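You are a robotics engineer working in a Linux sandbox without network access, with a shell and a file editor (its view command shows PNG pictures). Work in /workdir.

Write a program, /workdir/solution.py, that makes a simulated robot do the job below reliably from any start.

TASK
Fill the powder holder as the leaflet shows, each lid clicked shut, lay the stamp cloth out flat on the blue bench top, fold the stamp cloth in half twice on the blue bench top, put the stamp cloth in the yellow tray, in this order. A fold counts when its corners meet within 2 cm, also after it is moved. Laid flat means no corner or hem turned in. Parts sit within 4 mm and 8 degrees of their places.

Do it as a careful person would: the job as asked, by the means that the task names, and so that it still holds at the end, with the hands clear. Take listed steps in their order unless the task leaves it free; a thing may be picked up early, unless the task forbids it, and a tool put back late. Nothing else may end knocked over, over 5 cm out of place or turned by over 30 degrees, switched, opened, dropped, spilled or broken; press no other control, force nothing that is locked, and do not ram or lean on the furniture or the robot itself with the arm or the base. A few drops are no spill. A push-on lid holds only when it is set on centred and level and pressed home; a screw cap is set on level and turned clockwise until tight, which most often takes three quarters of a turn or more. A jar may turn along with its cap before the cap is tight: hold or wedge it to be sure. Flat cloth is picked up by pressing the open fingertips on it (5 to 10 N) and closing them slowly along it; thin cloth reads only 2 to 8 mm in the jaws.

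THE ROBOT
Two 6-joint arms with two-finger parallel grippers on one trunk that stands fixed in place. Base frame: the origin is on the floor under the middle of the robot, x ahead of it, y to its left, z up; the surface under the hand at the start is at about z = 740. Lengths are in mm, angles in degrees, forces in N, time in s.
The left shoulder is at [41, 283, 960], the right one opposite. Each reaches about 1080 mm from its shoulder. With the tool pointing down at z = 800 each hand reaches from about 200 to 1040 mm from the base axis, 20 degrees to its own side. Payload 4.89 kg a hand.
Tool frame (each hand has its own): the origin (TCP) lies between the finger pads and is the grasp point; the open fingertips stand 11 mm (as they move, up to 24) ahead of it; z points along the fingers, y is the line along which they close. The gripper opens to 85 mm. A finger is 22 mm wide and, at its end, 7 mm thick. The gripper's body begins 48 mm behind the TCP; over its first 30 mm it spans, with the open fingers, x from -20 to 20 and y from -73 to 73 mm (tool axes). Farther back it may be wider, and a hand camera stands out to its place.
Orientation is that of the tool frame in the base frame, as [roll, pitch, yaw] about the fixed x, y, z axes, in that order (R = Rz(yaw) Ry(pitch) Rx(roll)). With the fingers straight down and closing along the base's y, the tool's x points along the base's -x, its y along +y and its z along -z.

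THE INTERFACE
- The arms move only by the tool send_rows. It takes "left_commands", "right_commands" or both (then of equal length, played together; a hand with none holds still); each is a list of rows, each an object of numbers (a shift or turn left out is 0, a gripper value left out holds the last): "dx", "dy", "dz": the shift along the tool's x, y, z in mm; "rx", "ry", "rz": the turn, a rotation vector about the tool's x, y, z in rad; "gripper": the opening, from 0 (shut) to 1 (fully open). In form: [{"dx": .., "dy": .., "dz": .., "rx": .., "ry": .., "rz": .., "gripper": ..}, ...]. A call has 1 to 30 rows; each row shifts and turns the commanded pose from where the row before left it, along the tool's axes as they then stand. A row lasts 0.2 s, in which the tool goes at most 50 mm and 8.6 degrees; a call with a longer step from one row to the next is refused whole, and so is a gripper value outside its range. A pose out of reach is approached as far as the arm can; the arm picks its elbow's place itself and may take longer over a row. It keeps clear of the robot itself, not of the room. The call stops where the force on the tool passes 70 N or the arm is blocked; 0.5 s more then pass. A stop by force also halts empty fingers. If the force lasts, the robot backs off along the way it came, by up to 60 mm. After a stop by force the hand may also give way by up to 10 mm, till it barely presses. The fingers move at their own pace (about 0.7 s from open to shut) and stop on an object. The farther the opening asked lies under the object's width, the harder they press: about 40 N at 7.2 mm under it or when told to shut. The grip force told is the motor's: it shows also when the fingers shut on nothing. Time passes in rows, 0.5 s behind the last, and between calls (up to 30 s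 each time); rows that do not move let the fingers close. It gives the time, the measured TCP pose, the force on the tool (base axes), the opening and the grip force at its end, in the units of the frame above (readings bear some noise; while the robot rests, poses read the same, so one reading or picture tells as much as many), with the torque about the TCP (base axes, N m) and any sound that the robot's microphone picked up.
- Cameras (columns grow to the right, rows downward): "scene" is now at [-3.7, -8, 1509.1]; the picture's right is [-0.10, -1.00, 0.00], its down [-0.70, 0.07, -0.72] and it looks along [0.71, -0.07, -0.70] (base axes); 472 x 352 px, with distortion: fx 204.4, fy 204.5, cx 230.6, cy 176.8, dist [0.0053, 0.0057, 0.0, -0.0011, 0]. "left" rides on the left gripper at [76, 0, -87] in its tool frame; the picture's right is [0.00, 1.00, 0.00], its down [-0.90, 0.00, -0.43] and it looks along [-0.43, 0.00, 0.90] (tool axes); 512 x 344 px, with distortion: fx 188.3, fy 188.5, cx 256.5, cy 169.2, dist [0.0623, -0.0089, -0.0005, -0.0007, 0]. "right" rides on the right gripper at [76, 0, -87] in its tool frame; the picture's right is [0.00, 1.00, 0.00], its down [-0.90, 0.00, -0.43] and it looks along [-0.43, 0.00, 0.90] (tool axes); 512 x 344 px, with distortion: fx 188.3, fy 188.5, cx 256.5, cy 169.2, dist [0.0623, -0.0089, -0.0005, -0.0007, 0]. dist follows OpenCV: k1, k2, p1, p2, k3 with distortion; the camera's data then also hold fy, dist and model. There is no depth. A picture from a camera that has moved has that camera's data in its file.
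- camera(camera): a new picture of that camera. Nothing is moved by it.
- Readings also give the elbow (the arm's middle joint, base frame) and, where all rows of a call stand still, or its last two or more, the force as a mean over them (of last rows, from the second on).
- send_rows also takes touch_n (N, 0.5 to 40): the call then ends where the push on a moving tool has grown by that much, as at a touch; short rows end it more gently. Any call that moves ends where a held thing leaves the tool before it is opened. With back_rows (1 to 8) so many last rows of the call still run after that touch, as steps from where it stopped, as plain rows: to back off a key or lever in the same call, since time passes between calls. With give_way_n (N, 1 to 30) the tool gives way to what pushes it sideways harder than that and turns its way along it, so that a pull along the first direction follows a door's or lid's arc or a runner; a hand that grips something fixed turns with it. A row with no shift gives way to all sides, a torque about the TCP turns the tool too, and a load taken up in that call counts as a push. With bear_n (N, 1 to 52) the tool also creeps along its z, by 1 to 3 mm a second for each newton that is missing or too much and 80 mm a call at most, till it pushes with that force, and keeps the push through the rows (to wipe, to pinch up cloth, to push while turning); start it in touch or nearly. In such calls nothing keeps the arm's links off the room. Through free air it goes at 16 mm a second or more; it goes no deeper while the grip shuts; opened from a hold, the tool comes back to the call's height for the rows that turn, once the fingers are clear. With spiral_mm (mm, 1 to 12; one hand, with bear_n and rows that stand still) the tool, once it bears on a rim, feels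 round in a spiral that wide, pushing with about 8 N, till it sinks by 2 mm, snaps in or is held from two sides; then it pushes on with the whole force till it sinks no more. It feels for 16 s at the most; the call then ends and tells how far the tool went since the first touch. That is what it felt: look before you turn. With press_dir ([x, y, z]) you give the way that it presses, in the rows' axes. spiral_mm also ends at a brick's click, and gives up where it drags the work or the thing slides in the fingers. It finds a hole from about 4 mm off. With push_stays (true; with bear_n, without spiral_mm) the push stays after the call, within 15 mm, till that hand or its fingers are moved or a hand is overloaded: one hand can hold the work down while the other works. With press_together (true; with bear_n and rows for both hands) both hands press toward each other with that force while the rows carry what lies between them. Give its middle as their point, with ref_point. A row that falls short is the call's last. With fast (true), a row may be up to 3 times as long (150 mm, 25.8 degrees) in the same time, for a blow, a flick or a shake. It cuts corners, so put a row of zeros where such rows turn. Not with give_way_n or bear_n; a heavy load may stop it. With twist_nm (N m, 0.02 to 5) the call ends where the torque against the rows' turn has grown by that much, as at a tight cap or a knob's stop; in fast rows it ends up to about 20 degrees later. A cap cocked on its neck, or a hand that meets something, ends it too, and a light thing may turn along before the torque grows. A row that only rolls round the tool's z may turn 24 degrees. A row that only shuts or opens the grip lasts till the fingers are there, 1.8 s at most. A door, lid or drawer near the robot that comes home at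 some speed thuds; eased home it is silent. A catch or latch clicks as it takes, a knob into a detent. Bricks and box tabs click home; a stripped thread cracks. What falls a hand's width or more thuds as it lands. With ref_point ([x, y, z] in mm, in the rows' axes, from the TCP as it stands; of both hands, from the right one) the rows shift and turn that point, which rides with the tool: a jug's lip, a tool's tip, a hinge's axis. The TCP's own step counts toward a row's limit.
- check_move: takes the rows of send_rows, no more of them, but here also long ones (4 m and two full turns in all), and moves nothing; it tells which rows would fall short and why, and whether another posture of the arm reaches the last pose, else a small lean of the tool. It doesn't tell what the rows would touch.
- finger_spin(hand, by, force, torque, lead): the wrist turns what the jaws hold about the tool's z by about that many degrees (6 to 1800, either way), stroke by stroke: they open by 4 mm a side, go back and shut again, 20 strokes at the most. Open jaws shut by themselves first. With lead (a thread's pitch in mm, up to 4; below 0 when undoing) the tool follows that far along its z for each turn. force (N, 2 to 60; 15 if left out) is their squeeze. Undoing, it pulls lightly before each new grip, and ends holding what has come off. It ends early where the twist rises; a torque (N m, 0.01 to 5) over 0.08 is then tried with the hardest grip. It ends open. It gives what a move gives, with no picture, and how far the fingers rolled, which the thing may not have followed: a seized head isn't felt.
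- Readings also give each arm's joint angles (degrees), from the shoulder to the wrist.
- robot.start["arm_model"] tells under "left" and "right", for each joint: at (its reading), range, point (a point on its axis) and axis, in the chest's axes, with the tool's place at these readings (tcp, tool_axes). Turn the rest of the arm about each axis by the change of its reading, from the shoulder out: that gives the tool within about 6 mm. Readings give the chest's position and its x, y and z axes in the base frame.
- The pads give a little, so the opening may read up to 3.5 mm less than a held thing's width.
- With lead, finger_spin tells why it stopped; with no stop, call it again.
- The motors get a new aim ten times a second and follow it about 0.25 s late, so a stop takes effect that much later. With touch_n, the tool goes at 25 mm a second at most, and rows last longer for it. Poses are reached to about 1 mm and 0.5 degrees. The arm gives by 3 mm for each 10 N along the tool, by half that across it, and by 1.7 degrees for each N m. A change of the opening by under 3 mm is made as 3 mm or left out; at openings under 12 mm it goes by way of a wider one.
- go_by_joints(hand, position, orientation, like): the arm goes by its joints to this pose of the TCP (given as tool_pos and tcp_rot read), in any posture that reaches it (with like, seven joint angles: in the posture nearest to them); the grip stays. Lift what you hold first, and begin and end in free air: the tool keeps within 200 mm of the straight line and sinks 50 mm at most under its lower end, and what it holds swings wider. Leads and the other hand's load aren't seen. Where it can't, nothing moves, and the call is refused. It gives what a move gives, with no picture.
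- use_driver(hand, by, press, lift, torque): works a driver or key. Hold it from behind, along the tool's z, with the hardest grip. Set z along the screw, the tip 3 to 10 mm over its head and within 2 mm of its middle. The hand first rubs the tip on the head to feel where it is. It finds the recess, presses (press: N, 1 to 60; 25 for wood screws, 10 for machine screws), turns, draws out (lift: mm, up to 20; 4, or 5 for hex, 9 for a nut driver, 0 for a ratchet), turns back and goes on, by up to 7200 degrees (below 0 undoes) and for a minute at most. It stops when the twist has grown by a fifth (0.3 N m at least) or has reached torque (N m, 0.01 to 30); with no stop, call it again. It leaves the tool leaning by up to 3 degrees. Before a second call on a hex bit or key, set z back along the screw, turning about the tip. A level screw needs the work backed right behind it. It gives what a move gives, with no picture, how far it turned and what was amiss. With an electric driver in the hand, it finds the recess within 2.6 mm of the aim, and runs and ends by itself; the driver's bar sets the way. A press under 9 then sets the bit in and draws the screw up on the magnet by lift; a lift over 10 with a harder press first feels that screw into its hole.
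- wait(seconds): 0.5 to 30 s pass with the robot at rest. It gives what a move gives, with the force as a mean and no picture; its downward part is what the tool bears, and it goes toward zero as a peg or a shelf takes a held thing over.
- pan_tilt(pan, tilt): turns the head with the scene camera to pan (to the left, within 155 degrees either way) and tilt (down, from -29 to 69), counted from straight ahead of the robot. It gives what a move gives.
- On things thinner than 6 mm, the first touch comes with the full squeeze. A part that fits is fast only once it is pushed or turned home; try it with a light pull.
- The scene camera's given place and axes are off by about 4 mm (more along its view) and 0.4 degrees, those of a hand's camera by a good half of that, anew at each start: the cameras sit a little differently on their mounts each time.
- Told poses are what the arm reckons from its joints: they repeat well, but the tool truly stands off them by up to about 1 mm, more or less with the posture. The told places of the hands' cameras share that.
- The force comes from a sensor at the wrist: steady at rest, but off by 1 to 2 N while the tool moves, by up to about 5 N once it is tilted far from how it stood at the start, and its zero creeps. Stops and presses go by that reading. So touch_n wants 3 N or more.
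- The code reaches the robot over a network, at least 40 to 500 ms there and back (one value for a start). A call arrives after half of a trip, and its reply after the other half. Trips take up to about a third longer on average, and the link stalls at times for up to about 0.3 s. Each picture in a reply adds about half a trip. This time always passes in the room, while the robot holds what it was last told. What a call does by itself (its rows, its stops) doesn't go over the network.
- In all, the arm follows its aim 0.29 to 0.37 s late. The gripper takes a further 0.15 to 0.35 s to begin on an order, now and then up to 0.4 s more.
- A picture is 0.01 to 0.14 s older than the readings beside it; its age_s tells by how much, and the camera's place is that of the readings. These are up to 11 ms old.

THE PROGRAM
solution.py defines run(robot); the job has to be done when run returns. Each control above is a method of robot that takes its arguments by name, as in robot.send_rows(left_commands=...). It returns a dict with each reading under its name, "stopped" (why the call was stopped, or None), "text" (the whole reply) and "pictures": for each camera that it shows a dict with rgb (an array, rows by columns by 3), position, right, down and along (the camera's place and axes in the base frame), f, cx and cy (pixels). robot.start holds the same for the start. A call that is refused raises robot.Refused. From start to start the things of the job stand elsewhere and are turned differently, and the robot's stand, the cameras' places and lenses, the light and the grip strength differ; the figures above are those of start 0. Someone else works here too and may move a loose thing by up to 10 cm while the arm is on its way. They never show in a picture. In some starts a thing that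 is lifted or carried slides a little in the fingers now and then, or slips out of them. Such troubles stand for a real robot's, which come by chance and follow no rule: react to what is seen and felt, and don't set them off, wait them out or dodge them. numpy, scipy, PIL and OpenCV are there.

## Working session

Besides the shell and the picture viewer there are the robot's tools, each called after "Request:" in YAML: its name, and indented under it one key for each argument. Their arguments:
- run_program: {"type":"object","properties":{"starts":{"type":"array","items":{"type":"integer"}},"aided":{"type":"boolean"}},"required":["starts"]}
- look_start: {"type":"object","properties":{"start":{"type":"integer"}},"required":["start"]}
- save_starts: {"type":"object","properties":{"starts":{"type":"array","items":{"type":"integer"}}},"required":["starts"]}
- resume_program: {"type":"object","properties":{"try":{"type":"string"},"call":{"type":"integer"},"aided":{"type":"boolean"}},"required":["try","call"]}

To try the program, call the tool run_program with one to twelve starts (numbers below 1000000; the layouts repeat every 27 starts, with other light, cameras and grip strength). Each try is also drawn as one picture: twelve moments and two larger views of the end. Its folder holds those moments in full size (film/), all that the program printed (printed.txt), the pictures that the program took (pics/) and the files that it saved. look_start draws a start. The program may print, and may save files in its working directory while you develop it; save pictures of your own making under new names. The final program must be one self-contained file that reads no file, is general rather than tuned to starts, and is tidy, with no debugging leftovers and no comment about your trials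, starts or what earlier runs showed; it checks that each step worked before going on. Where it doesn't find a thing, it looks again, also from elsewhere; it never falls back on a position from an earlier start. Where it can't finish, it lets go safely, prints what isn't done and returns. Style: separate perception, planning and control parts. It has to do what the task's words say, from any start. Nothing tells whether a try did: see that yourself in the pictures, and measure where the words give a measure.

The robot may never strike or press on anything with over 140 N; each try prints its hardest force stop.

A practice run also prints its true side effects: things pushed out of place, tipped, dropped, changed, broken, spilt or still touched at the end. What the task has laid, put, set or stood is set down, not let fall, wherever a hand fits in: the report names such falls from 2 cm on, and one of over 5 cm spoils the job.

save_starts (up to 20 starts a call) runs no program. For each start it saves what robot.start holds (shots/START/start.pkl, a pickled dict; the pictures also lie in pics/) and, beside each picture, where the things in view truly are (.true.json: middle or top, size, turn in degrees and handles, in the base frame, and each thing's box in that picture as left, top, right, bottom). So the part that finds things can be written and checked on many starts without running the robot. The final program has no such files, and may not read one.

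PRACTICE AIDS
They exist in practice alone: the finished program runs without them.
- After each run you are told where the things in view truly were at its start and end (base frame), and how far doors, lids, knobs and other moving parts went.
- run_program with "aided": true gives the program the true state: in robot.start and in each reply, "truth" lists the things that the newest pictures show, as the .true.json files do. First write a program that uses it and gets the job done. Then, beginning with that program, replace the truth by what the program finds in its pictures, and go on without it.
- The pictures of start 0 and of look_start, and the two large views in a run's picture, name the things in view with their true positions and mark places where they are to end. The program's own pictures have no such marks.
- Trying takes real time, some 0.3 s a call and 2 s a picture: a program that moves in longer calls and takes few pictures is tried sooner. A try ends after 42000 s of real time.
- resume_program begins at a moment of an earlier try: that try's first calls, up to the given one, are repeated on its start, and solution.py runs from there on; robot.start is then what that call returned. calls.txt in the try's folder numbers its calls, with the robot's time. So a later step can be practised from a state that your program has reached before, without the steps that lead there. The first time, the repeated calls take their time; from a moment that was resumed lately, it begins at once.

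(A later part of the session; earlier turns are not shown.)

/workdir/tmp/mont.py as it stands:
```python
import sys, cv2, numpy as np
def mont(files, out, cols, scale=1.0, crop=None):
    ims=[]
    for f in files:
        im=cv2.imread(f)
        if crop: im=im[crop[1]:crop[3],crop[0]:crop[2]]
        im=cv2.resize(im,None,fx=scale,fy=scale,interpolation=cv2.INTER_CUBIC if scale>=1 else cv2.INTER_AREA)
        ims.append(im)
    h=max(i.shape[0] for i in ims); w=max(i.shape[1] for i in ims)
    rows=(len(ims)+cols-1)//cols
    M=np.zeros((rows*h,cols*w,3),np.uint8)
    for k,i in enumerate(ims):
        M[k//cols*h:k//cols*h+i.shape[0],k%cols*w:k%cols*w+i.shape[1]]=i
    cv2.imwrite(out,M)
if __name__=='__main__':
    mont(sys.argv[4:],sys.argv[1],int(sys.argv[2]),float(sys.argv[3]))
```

```bash
cd /workdir; for R in $(ls -d runs/* | tail -2); do echo $R; cut -c1-330 $R/log.txt | sed 's/ p=\[[^]]*\] / /; s/real=[0-9]* //; s/stop= {}//; s/stop=stopped in row.*asked/TOUCH/;s/stop=stopped in row . (left hand): the force on the tool chan {}/T/' ; done
```

```text
runs/007_start16
grip l: t=12.6 rot=[-179.9, -25.0, -17.6] F=[-0.8, 0.3, 0.4] w=0.0 g=34.1 stop= {'left hand out of reach, approached as far as the arm can': 'row 1 (row 1: joint 6 at its end (1 is at the shoulder); short by 33.0 mm and 2.0 degrees)'}
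off [0, 0] dp=[ 0.1  1.8 -4. ] l: t=22.3 rot=[-179.6, -24.8, -16.2] F=[-1.2, 0.5, 0.7] w=0.0 g=33.5 
off [1, 0] dp=[-0.8  2.  14.6] l: t=26.3 rot=[-180.0, -25.4, -16.0] F=[-1.5, 0.8, 0.5] w=0.0 g=33.8 stop= {'left hand out of reach, approached as far as the arm can': 'row 3 (row 3: joint 6 at its end (1 is at the shoulder); short by 4.0 mm and 2.0 degrees)'}
off [-1, 0] dp=[ 0.8  1.3 -4. ] l: t=30.9 rot=[-179.6, -24.8, -16.2] F=[-1.2, 0.0, 0.9] w=0.0 g=33.8 
off [2, 0] dp=[-2.   1.6 14.6] l: t=34.8 rot=[-179.5, -25.3, -16.3] F=[-1.5, 0.4, 0.8] w=0.0 g=33.5 stop= {'left hand out of reach, approached as far as the arm can': 'row 3 (row 3: joint 6 at its end (1 is at the shoulder); short by 4.0 mm and 2.0 degrees)'}
off [-2, 0] dp=[ 2.5  1.6 -4.2] l: t=39.5 rot=[179.8, -24.9, -16.0] F=[-1.1, 0.1, 0.7] w=0.0 g=33.9 
off [0, 1] dp=[-0.1  0.3 15.4] l: t=43.4 rot=[-179.5, -25.2, -16.3] F=[-1.4, -0.2, 0.6] w=0.0 g=34.2 stop= {'left hand out of reach, approached as far as the arm can': 'row 3 (row 3: joint 6 at its end (1 is at the shoulder); short by 5.0 mm and 2.0 degrees)'}
off [0, -1] dp=[ 1.2  2.7 -3.2] l: t=48.0 rot=[179.8, -24.9, -16.0] F=[-1.3, 0.8, 0.8] w=0.0 g=33.2 
off [0, 2] dp=[-0.3 -0.4 18.3] l: t=51.7 rot=[-179.5, -25.3, -16.3] F=[-1.2, 0.1, 0.6] w=0.0 g=33.4 stop= {'left hand out of reach, approached as far as the arm can': 'row 2 (row 2: joint 6 at its end (1 is at the shoulder); short by 4.0 mm and 2.0 degrees)'}
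off [0, -2] dp=[ 1.3  3.5 -3.5] l: t=56.4 rot=[179.8, -24.9, -16.0] F=[-0.5, 0.5, 0.9] w=0.0 g=33.6 
     [('powder holder', [959.0, -36.0, 749.0], 0), ('champagne powder jar', [797.0, 99.0, 757.0], 0)]
spiral dp=[  8.    1.5 -10.3] l: t=79.3 rot=[-179.3, -25.4, -16.2] F=[0.6, 4.4, 8.3] w=0.0 g=33.0 stop= {'the left tool went since the first touch': [4.7, -2.3, 0.0]}
orque: [0.02, -0.01, 0.02]
right_width: 85.1
right_grip_force: 0.0
right_joint angles: [9.0, 8.7, 0.0, 102.1, 110.7, 90.0, 8.9]
right_elbow: [122.1, -402.8, 1380.0]
left joints allow a turn about the tool's z of: [350.0, 0.0]
the left tool went since the first touch: [4.7, -2.3, 0.0]
chest position: [-0.2, -0.1, 959.9]
chest axes: [[1.0, 0.0, 0.0002], [0.0, 1.0, 0.0], [-0.0002, 0.0, 1.0]]
head pan, tilt: [-2.1, 42.0]
     [('powder holder', [964.0, -31.0, 749.0], 0), ('champagne powder jar', [797.0, 99.0, 757.0], 0)]
griplid l: t=90.6 rot=[179.6, -25.2, -15.2] F=[-1.3, 0.2, 0.6] w=44.1 g=42.6 
lid [3, 0] dp=[-9.  19.3 53.5] l: t=98.7 rot=[-179.9, -25.0, -17.1] F=[-0.8, 0.2, 0.6] w=44.1 g=42.1 stop= {'left hand out of reach, approached as far as the arm can': 'row 9 (row 9: joint 6 at its end (1 is at the shoulder); short by 4.0 mm and 1.0 degrees)'}
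lid [-3, 0] dp=[-2.1 12.8 37.3] l: t=102.7 rot=[-179.4, -24.9, -17.8] F=[-1.6, -0.1, 0.6] w=44.1 g=42.0 stop= {'left hand out of reach, approached as far as the arm can': 'row 5 (row 5: joint 6 at its end (1 is at the shoulder); short by 4.0 mm and 1.0 degrees)'}
lid [0, 3] dp=[-0.5  9.8 34.2] l: t=106.5 rot=[179.9, -25.1, -17.5] F=[-1.3, -1.0, 2.8] w=44.1 g=42.5 stop=stopped in row 5 (left hand): the force on the tool changed  {'left hand out of reach, approached as far as the arm can': 'row 4 (row 4: joint 6 at its end (1 is at the shoulder); short by 4
lid [0, -3] dp=[ 0.9  9.1 34.3] l: t=110.1 rot=[-179.6, -24.9, -17.7] F=[-1.5, 0.0, 0.6] w=44.1 g=42.1 stop=stopped in row 4 (left hand): the force on the tool changed  {'left hand out of reach, approached as far as the arm can': 'row 4 (row 4: joint 6 at its end (1 is at the shoulder); short by 
lid [1.5, 0] dp=[ 0.9  8.9 34.5] l: t=113.8 rot=[-179.6, -24.9, -17.7] F=[-0.9, 0.3, 1.3] w=44.1 g=42.4 stop=stopped in row 3 (left hand): the force on the tool changed  {}
lid [0, 1.5] dp=[ 1.   7.7 34.4] l: t=117.4 rot=[-179.6, -25.0, -17.7] F=[-1.3, 0.7, 0.8] w=44.1 g=43.0 stop=stopped in row 4 (left hand): the force on the tool changed  {'left hand out of reach, approached as far as the arm can': 'row 4 (row 4: joint 6 at its end (1 is at the shoulder); short by
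lid [0, 0] dp=[ 1.2  7.2 34.3] l: t=121.0 rot=[-179.6, -25.0, -17.7] F=[-1.2, 0.0, 1.2] w=44.1 g=43.0 stop=stopped in row 4 (left hand): the force on the tool changed  {'left hand out of reach, approached as far as the arm can': 'row 4 (row 4: joint 6 at its end (1 is at the shoulder); short by 4
push dp=[ 1.3  7.2 34.3] l: t=122.2 rot=[-179.7, -25.1, -17.7] F=[-1.7, 0.4, 4.6] w=44.1 g=42.3 
push dp=[ 1.4  7.4 34.2] l: t=123.4 rot=[-180.0, -25.1, -17.6] F=[-2.3, -1.6, 7.9] w=44.1 g=43.0 
push dp=[ 1.4  7.4 34.2] l: t=124.8 rot=[-180.0, -25.2, -17.6] F=[-3.2, 1.1, 11.8] w=44.1 g=42.6 
push dp=[ 1.5  7.4 34.1] l: t=126.1 rot=[-180.0, -25.3, -17.6] F=[-4.2, 1.1, 14.9] w=44.1 g=42.6 
push dp=[ 1.6  7.3 34.1] l: t=127.3 rot=[-179.9, -25.5, -17.6] F=[-5.0, 1.5, 18.7] w=44.1 g=42.4 
push dp=[ 2.1  7.2 33.9] l: t=128.6 rot=[-180.0, -25.6, -17.6] F=[-5.4, -0.5, 21.9] w=44.1 g=42.4 
push dp=[ 2.4  7.2 33.5] l: t=129.8 rot=[-179.9, -25.7, -17.6] F=[-5.4, 1.6, 22.9] w=44.1 g=42.4 
push dp=[ 2.7  7.3 32.5] l: t=131.1 rot=[-179.9, -25.8, -17.5] F=[-5.8, 1.7, 25.2] w=44.5 g=42.7 
e: 0.0
right_joint angles: [9.0, 8.7, 0.0, 102.1, 110.7, 90.0, 8.9]
right_elbow: [122.1, -402.8, 1380.0]
left joints allow a turn about the tool's z of: [350.0, 0.0]
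chest position: [-0.6, 0.0, 959.9]
chest axes: [[1.0, 0.0, 0.0008], [0.0, 1.0, 0.0], [-0.0008, 0.0, 1.0]]
head pan, tilt: [-2.1, 42.0]
     [('powder holder', [964.0, -31.0, 749.0], 0), ('champagne powder jar', [797.0, 102.0, 757.0], 0), ('gold jar lid', [813.0, 129.0, 762.0], 90)]
runs/007_start25
grip l: t=8.8 rot=[179.5, 0.0, 179.0] F=[0.0, 0.2, 0.2] w=41.6 g=31.6 
off [0, 0] dp=[ 1.  -0.1  4.8] l: t=16.2 rot=[180.0, -0.2, 179.0] F=[-0.2, -0.2, 1.4] w=41.6 g=32.2 stop=stopped in row 7 (left hand): the force on the tool changed  {}
off [1, 0] dp=[ 1.  -0.2  4.7] l: t=20.1 rot=[-180.0, 0.3, 179.0] F=[0.5, -0.3, 2.6] w=41.6 g=31.4 stop=stopped in row 7 (left hand): the force on the tool changed  {}
off [-1, 0] dp=[-0.6  0.2 15.6] l: t=23.4 rot=[180.0, -0.3, 179.0] F=[0.0, 0.0, -0.3] w=41.6 g=32.0 stop=stopped in row 4 (left hand): the force on the tool changed  {}
off [2, 0] dp=[ 1.5 -0.1 16.1] l: t=26.5 rot=[180.0, 0.2, 179.0] F=[0.5, -0.4, 0.7] w=41.6 g=31.7 stop=stopped in row 4 (left hand): the force on the tool changed  {}
off [-2, 0] dp=[-1.1 -0.2 16.1] l: t=29.6 rot=[-180.0, 0.2, 179.0] F=[0.8, 0.0, 0.9] w=41.6 g=31.6 stop=stopped in row 4 (left hand): the force on the tool changed  {}
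off [0, 1] dp=[-0.7  1.1  4.5] l: t=33.4 rot=[180.0, 0.2, 179.0] F=[0.2, 0.6, 1.3] w=41.6 g=31.8 stop=stopped in row 7 (left hand): the force on the tool changed  {}
off [0, -1] dp=[ 0.2 -0.9  4.5] l: t=37.3 rot=[179.9, -0.1, 179.0] F=[0.6, 0.2, 1.2] w=41.6 g=32.2 stop=stopped in row 7 (left hand): the force on the tool changed  {}
off [0, 2] dp=[0.3 1.7 4.4] l: t=41.4 rot=[179.9, 0.4, 179.0] F=[0.5, 0.7, 1.3] w=41.6 g=32.4 stop=stopped in row 7 (left hand): the force on the tool changed  {}
off [0, -2] dp=[ 0.3 -2.  19.7] l: t=44.4 rot=[180.0, 0.0, 179.0] F=[0.1, 0.1, 1.6] w=41.6 g=30.9 stop=stopped in row 3 (left hand): the force on the tool changed  {}
     [('powder holder', [774.0, 98.0, 749.0], 0), ('champagne powder jar', [645.0, 103.0, 777.0], 0)]
spiral dp=[1.5 1.7 6.5] l: t=51.1 rot=[179.9, 0.1, 179.1] F=[0.1, 0.6, 1.9] w=41.6 g=31.0 stop=stopped in row 3 (left hand): it sank and bears again, or is {'the left tool went since the first touch': [-0.6, 0.1, -12.4]}
right_elbow: [209.0, -403.9, 1358.0]
left joints allow a turn about the tool's z of: [190.0, -160.0]
the left tool went since the first touch: [-0.6, 0.1, -12.4]
chest position: [0.0, 0.0, 960.0]
chest axes: [[1.0, 0.0, 0.0], [0.0, 1.0, 0.0001], [0.0, -0.0001, 1.0]]
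head pan, tilt: [-0.5, 42.3]
stopped in row 3 (left hand): it sank and bears again, or is held from two sides; the commanded pose is now the measured one
     [('powder holder', [775.0, 98.0, 749.0], 0), ('champagne powder jar', [647.0, 107.0, 762.0], 0)]
griplid l: t=59.5 rot=[179.9, -0.1, 179.1] F=[0.1, -0.4, 0.6] w=44.4 g=31.3 
lid [3, 0] dp=[ 3.  -0.1 38.6] l: t=66.6 rot=[-180.0, -0.2, 179.0] F=[0.3, 0.1, 0.8] w=44.4 g=31.8 stop=stopped in row 4 (left hand): the force on the tool changed  {}
lid [-3, 0] dp=[-1.7 -0.3 39.4] l: t=69.6 rot=[-180.0, -0.2, 179.0] F=[0.4, -0.2, 0.7] w=44.4 g=31.8 stop=stopped in row 3 (left hand): the force on the tool changed  {}
lid [0, 3] dp=[ 0.4  2.8 38.9] l: t=72.6 rot=[180.0, 0.3, 179.0] F=[-0.2, -0.3, 2.6] w=44.4 g=31.4 stop=stopped in row 4 (left hand): the force on the tool changed  {}
lid [0, -3] dp=[ 0.4 -2.7 38.8] l: t=75.7 rot=[-180.0, -0.2, 179.0] F=[-0.1, -0.3, 1.4] w=44.4 g=32.3 stop=stopped in row 4 (left hand): the force on the tool changed  {}
lid [1.5, 0] dp=[ 1.3 -0.3 38.3] l: t=78.7 rot=[180.0, 0.2, 179.0] F=[0.6, -0.6, 0.9] w=44.4 g=32.3 stop=stopped in row 4 (left hand): the force on the tool changed  {}
lid [0, 1.5] dp=[ 0.7  1.8 38.7] l: t=81.8 rot=[-179.9, -0.3, 179.0] F=[0.0, 0.1, 1.1] w=44.4 g=31.3 stop=stopped in row 4 (left hand): the force on the tool changed  {}
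lid [0, 0] dp=[ 0.   0.2 33.2] l: t=85.3 rot=[-180.0, -0.1, 179.0] F=[0.2, -0.6, 1.2] w=44.4 g=31.5 stop=stopped in row 6 (left hand): the force on the tool changed  {}
push dp=[ 0.2  0.  32.9] l: t=86.3 rot=[-180.0, 0.1, 179.0] F=[-0.1, -0.4, 4.4] w=44.4 g=31.5 
push dp=[ 0.3 -0.1 32.4] l: t=87.4 rot=[-180.0, 0.1, 179.0] F=[-0.9, -0.5, 7.7] w=44.4 g=31.9 
push dp=[ 0.1 -0.3 32.2] l: t=88.5 rot=[-180.0, 0.2, 179.0] F=[-0.4, -0.2, 10.5] w=44.4 g=31.6 
push dp=[ 0.1 -0.5 32.1] l: t=89.5 rot=[-180.0, 0.3, 179.0] F=[-1.0, 0.5, 14.9] w=44.4 g=31.6 
push dp=[-0.2 -0.4 31.1] l: t=90.6 rot=[-180.0, 0.1, 179.0] F=[-4.1, 1.6, 18.4] w=44.4 g=31.2 stop= {'heard': 'snap'}
push dp=[ 0.3 -0.4 30.5] l: t=91.7 rot=[-180.0, 0.1, 179.0] F=[-4.7, 1.9, 22.0] w=44.4 g=31.8 
push dp=[ 0.6 -0.3 28.6] l: t=92.8 rot=[-179.9, 0.1, 179.0] F=[-4.2, 0.0, 21.8] w=44.4 g=31.5 
push dp=[ 0.8 -0.2 26.2] l: t=93.8 rot=[-179.9, 0.3, 179.0] F=[-3.0, 0.8, 21.2] w=44.4 g=32.1 
ht_joint angles: [3.6, 20.6, 0.0, 86.1, 106.6, 90.0, 3.7]
right_elbow: [209.0, -403.9, 1358.0]
left joints allow a turn about the tool's z of: [190.0, -160.0]
chest position: [-0.5, 0.0, 960.0]
chest axes: [[1.0, 0.0, 0.0005], [0.0, 1.0, 0.0001], [-0.0005, -0.0001, 1.0]]
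head pan, tilt: [-0.5, 42.3]
     [('powder holder', [775.0, 98.0, 749.0], 0), ('champagne powder jar', [647.0, 107.0, 762.0], 0), ('gold jar lid', [647.0, 107.0, 778.0], 0)]
```

```bash
cd /workdir
python3 tmp/mont.py tmp/a.png 3 1.2 $(ls runs/007_start25/pics/*.png | tail -n +4 | head -9) $(ls runs/007_start16/pics/*.png | tail -n +4 | sed -n '1p;7p;8p')
```

```text
(no output)
```

View /workdir/tmp/a.png

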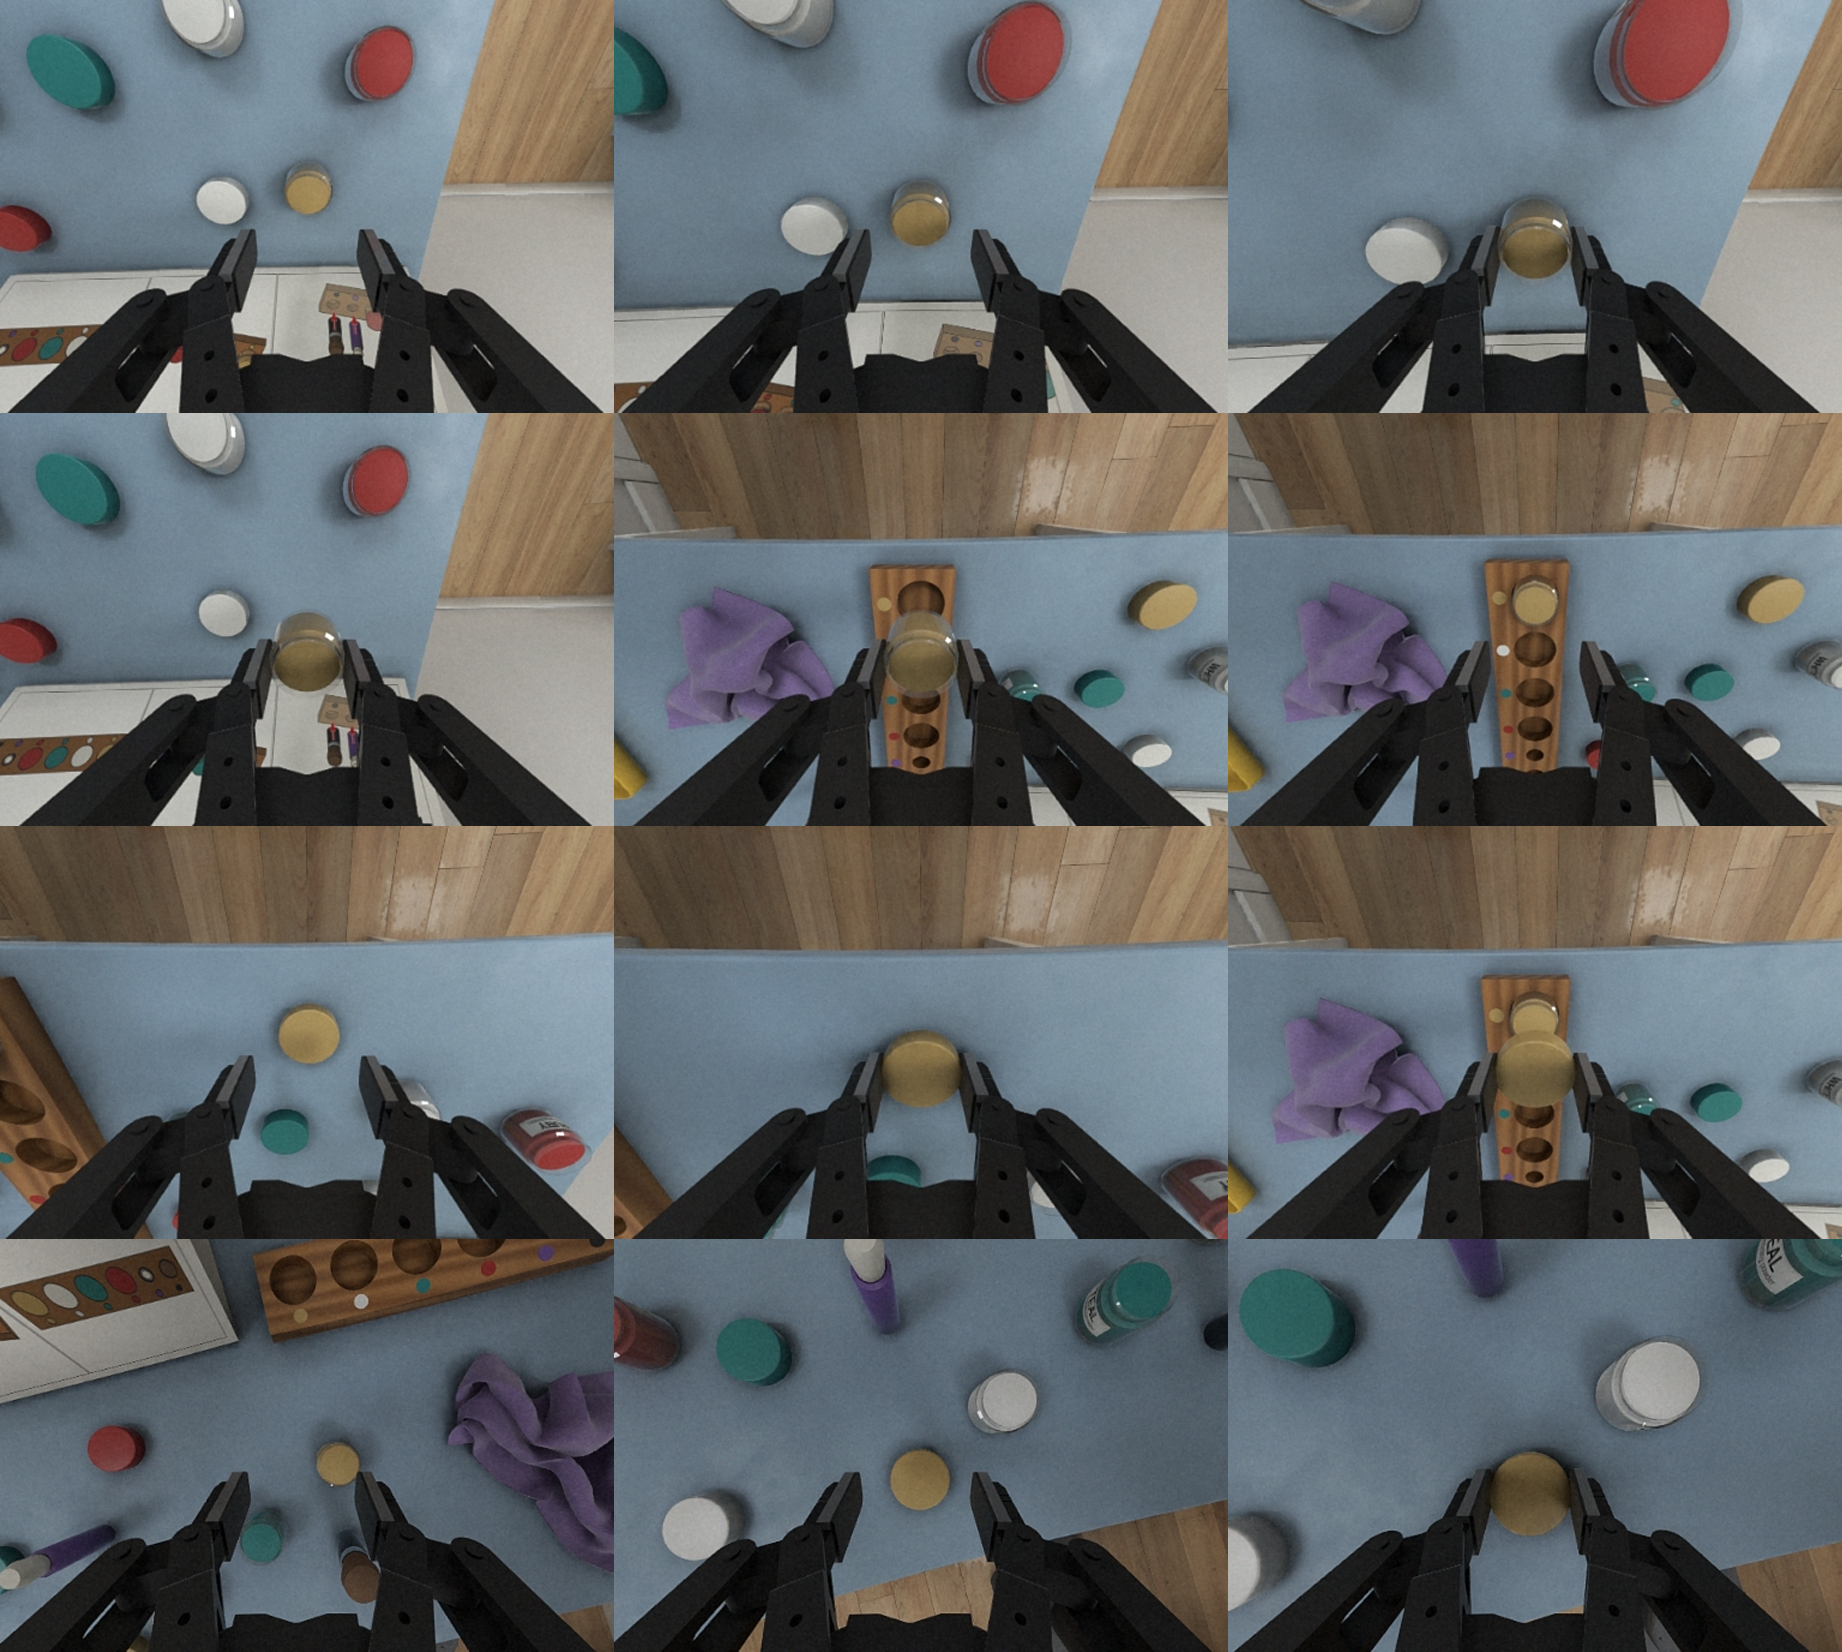

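```bash
cd /workdir; mkdir -p src; cat > src/a_geometry.py <<'E'
import cv2
import numpy as np
from scipy import ndimage
from scipy.spatial.transform import Rotation

# ======================================================================================
# Geometry. A pose is [x, y, z, yaw, lean, cant]: at zero angles the fingers point down
# and close along y, with the camera on the robot's side; a negative lean swings the
# fingertips toward the camera's side.
# ======================================================================================

HANDS = ('left', 'right')
SIDE = {'left': 1.0, 'right': -1.0}
UP = np.array([0.0, 0.0, 1.0])
FINGERS_DOWN = np.diag([-1.0, 1.0, -1.0])
OPEN = 85.0


def unit(v):
    return np.asarray(v, float) / max(np.linalg.norm(v), 1e-9)


def wrap(degrees):
    return (degrees + 180.0) % 360.0 - 180.0


def heading(degrees):
    a = np.radians(degrees)
    return np.stack([np.cos(a), np.sin(a)], -1)


def bearing(v):
    v = np.asarray(v)
    return np.degrees(np.arctan2(v[..., 1], v[..., 0]))


def left_of(v):
    return np.stack([-v[..., 1], v[..., 0]], -1)


def at_height(xy, z):
    xy = np.asarray(xy, float)[..., :2]
    return np.concatenate([xy, np.broadcast_to(np.asarray(z, float)[..., None], xy.shape[:-1] + (1,))], -1)


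def axes_of(pose):
    """The tool's axes (as columns) for one pose or an array of poses."""
    angles = np.asarray(pose, float)[..., 3:] * [1, -1, 1]
    turned = Rotation.from_euler('ZYX', angles.reshape(-1, 3), degrees=True).as_matrix()
    return (turned @ FINGERS_DOWN).reshape(angles.shape[:-1] + (3, 3))


def pose_from(position, axes):
    angles = Rotation.from_matrix(axes @ FINGERS_DOWN).as_euler('ZYX', degrees=True)
    return np.concatenate([position, angles * [1, -1, 1]])


def pose_with(local, world, yaw, lean=0.0, cant=0.0):
    """The pose that brings the tool's point `local` to the point `world`."""
    angles = np.stack(np.broadcast_arrays(yaw, lean, cant), -1).astype(float)
    axes = axes_of(np.concatenate([np.zeros_like(angles), angles], -1))
    position = world - (axes @ np.asarray(local, float)[..., None])[..., 0]
    return np.concatenate(np.broadcast_arrays(position, angles), -1)


def shifted(pose, dx=0.0, dy=0.0, dz=0.0):
    return np.asarray(pose, float) + [dx, dy, dz, 0, 0, 0]


def tip_ahead(opening):
    """How far the fingertips stand ahead of the TCP."""
    return float(np.interp(opening, [0, 15, 30, 45, 60, 72, 85], [23.9, 24.1, 23.2, 21.6, 18.6, 15.3, 10.7]))


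def arm_posture(hand, pose):
    """Stretch of the arm (mm), roll of its last joint, bearing of its plane, and its two wrist points."""
    pose = np.asarray(pose, float)
    axes = axes_of(pose)
    shoulder = np.array([60.0, 420.0 * SIDE[hand], 960.0])
    outer = pose[..., :3] - 242.0 * axes[..., 2]
    span = outer - shoulder
    aside = np.arcsin(np.minimum(1.0, 134.0 / np.hypot(span[..., 0], span[..., 1])))
    plane = bearing(span) + SIDE[hand] * np.degrees(aside)
    link = np.cross(axes[..., 2], at_height(heading(plane + 90), 0.0))
    link /= np.linalg.norm(link, axis=-1, keepdims=True)
    inner = outer - 100.0 * link
    ahead = ((inner - shoulder)[..., :2] * heading(plane)).sum(-1)
    roll = np.degrees(np.arctan2((np.cross(link, axes[..., 0]) * axes[..., 2]).sum(-1),
                                 -(link * axes[..., 0]).sum(-1)))
    return np.hypot(ahead, inner[..., 2] - shoulder[2]), roll, plane, inner, outer


def unwound(hand, pose):
    """The same pose, its yaw counted so that going between two such poses keeps the roll in range."""
    pose = np.array(pose, float)
    _, roll, plane, _, _ = arm_posture(hand, pose)
    pose[..., 3] = roll + plane + wrap(pose[..., 3] - roll - plane)
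    return pose


def within_reach(hand, pose, spare=0.0):
    stretch, roll, _, _, _ = arm_posture(hand, pose)
    return (stretch < 808.0 - spare) & (np.abs(roll) < 170.0 - spare / 3)
E
cat > dev/body0.py <<'E'
import time
T0 = time.time()
def log(*a):
    with open('log.txt','a') as f: print(*a,file=f)
class Body:
    def __init__(self, robot):
        self.robot = robot; self.state = robot.start
    def pose(self, hand):
        axes = Rotation.from_euler('xyz', self.state[hand + '_tcp_rot'], degrees=True).as_matrix()
        return unwound(hand, pose_from(self.state[hand + '_tool_pos'], axes))
    def go(self, paths, grip=None, step=45.0, swing=8.0, **options):
        tracks = {h: np.vstack([self.pose(h), unwound(h, np.atleast_2d(p))]) for h, p in paths.items()}
        legs = [np.diff(t, axis=0) for t in tracks.values()]
        counts = np.ceil(np.max([np.maximum(np.linalg.norm(d[:, :3], axis=1) / step, np.linalg.norm(d[:, 3:], axis=1) / swing) for d in legs], 0)).astype(int).clip(1)
        rows = {}
        for h, t in tracks.items():
            poses = np.vstack([t[0]] + [np.linspace(a, b, n + 1)[1:] for a, b, n in zip(t, t[1:], counts)])
            axes = axes_of(poses)
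            shifts = np.einsum('nji,nj->ni', axes[:-1], np.diff(poses[:, :3], axis=0))
            turns = Rotation.from_matrix(axes[:-1].transpose(0, 2, 1) @ axes[1:]).as_rotvec()
            rows[h] = [dict(zip(('dx', 'dy', 'dz', 'rx', 'ry', 'rz'), r)) for r in np.hstack([shifts, turns]).tolist()]
            if grip is not None: rows[h][0]['gripper'] = grip / OPEN
        if swing > 8.5: options['fast'] = True
        for k in range(0, counts.sum(), 30):
            self.state = self.robot.send_rows(**{h + '_commands': r[k:k + 30] for h, r in rows.items()}, **options)
            if self.state['stopped'] or 'out of reach' in self.state['text']: log('TROUBLE', [l for l in self.state['text'].split('\n') if 'reach' in l or 'stop' in l]); break
    def shot(self, cam, tag):
        r = self.robot.camera(camera=cam); p = r['pictures'][cam]
        self.shots.append(dict(tag=tag, cam=cam, pic=p, state={k: v for k, v in r.items() if k != 'pictures'}))
E
cat > dev/e6.py <<'E'
import pickle
def run(robot):
    b = Body(robot); b.shots=[]
    T = {t['name']: t for t in robot.start['truth']}
    for x,y,lean in ((700,400,0),(690,140,0),(800,140,15)):
        b.go({h:[x,SIDE[h]*y,1030,0,lean,0] for h in HANDS},step=60,swing=15)
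        for h in HANDS: b.shot(h,'survey'); T.update({t['name']:t for t in b.shots[-1]['state']['truth']})
    c=T['stamp cloth']['centre']
    b.go({'left':[700,400,1000,0,0,0],'right':[c[0]+20,c[1],1030,0,0,0]},step=60,swing=15); b.shot('right','cloth')
    b.go({'right':[c[0]+50,c[1],900,0,0,0]},step=60,swing=15); b.shot('right','cloth')
    b.go({'right':[650,-400,1000,0,0,0]},step=60,swing=15)
    H=T['powder holder']; hc=np.array(H['centre'][:2]); u=heading(H['yaw'])
    todo=[(n,at_height(T[n]['centre'],T[n]['foot_top_z'][1])) for n in T if 'jar' in n or 'dabber' in n or 'brush' in n]
    rng=np.random.default_rng(int(hc[0])); keep=[t for t in todo if 'jar' not in t[0] or 'white' in t[0] or rng.random()<.4]
    keep.sort(key=lambda t:-t[1][1])
    keep+= [(f'hole{k}',at_height(hc+u*d+left_of(u)*6,758)) for k,d in ((0,-130),(3,44),(5,137))]
    for n,p in keep:
        D=150 if 'jar' in n or n[:4]=='hole' and n!='hole5' else 200
        loc=np.array([76,0,-87.])+D*np.array([-.16,0,1.03])
        for h in HANDS:
            opts=[pose_with(loc,p,yaw,lean) for lean in ((0,-15,-25,-32) if p[0]<850 and rng.random()<.5 else (-25,-32)) for yaw in (200,215,185,170,150,135)]
            opts=[o for o in opts if within_reach(h,o,10) and arm_posture(h,o)[1]*SIDE[h]<0]
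            if opts: break
        else: continue
        o=opts[0]; cur=b.pose(h)
        if h=='right' and b.pose('left')[1]<350: b.go({'left':[650,400,1000,*b.pose('left')[3:]]},step=60,swing=15)
        if h=='left' and b.pose('right')[1]>-350: b.go({'right':[650,-400,1000,*b.pose('right')[3:]]},step=60,swing=15)
        if abs(unwound(h,o)[3]-cur[3])>70: b.go({h:[720,SIDE[h]*330,930,o[3],0,0]},step=60,swing=20); cur=b.pose(h)
        z=max(o[2],cur[2],865)
        b.go({h:[[*cur[:2],z,*cur[3:]],[*o[:2],z,*o[3:]],o if o[2]>845 else [*o[:2],845,*o[3:]]]},step=45); b.shot(h,n)
    pickle.dump(dict(shots=b.shots,truth=T,start=robot.start),open('data.pkl','wb'))
    log(b.state['clock'],time.time()-T0)
E
cat src/a_geometry.py dev/body0.py dev/e6.py > solution.py; python3 -c "
exec(open('solution.py').read())
p=unwound('left',[[800,0,800,180,-25,0],[800,400,800,150,-25,0],[803,196,763,45,0,0]]); print(p,arm_posture('left',p)[:3]); print(arm_posture('right',[803.1,-196.4,763.8,45,0,0])[:3]); print(pose_from(p[0,:3],axes_of(p[0])), axes_of([0,0,0,0,25,0])[:,2])
print(pose_with([0,0,24],np.array([800,0,740.]),np.array([0,90]),20))
"
```

```text
[[ 800.    0.  800. -180.  -25.    0.]
 [ 800.  400.  800.  150.  -25.    0.]
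 [ 803.  196.  763.   45.    0.    0.]] (array([660.13853654, 544.06426569, 665.89715302]), array([-158.71410509,  138.21812049,   51.8337421 ]), array([-23.26171744,  14.59337726,  -6.8337421 ]))
(np.float64(665.9318354606227), np.float64(38.19691923672165), np.float64(6.803080763278357))
[ 800.    0.  800. -180.  -25.    0.] [ 0.42261826  0.         -0.90630779]
[[791.79151656   0.         762.5526229    0.          20.
    0.        ]
 [800.          -8.20848344 762.5526229   90.          20.
    0.        ]]
```

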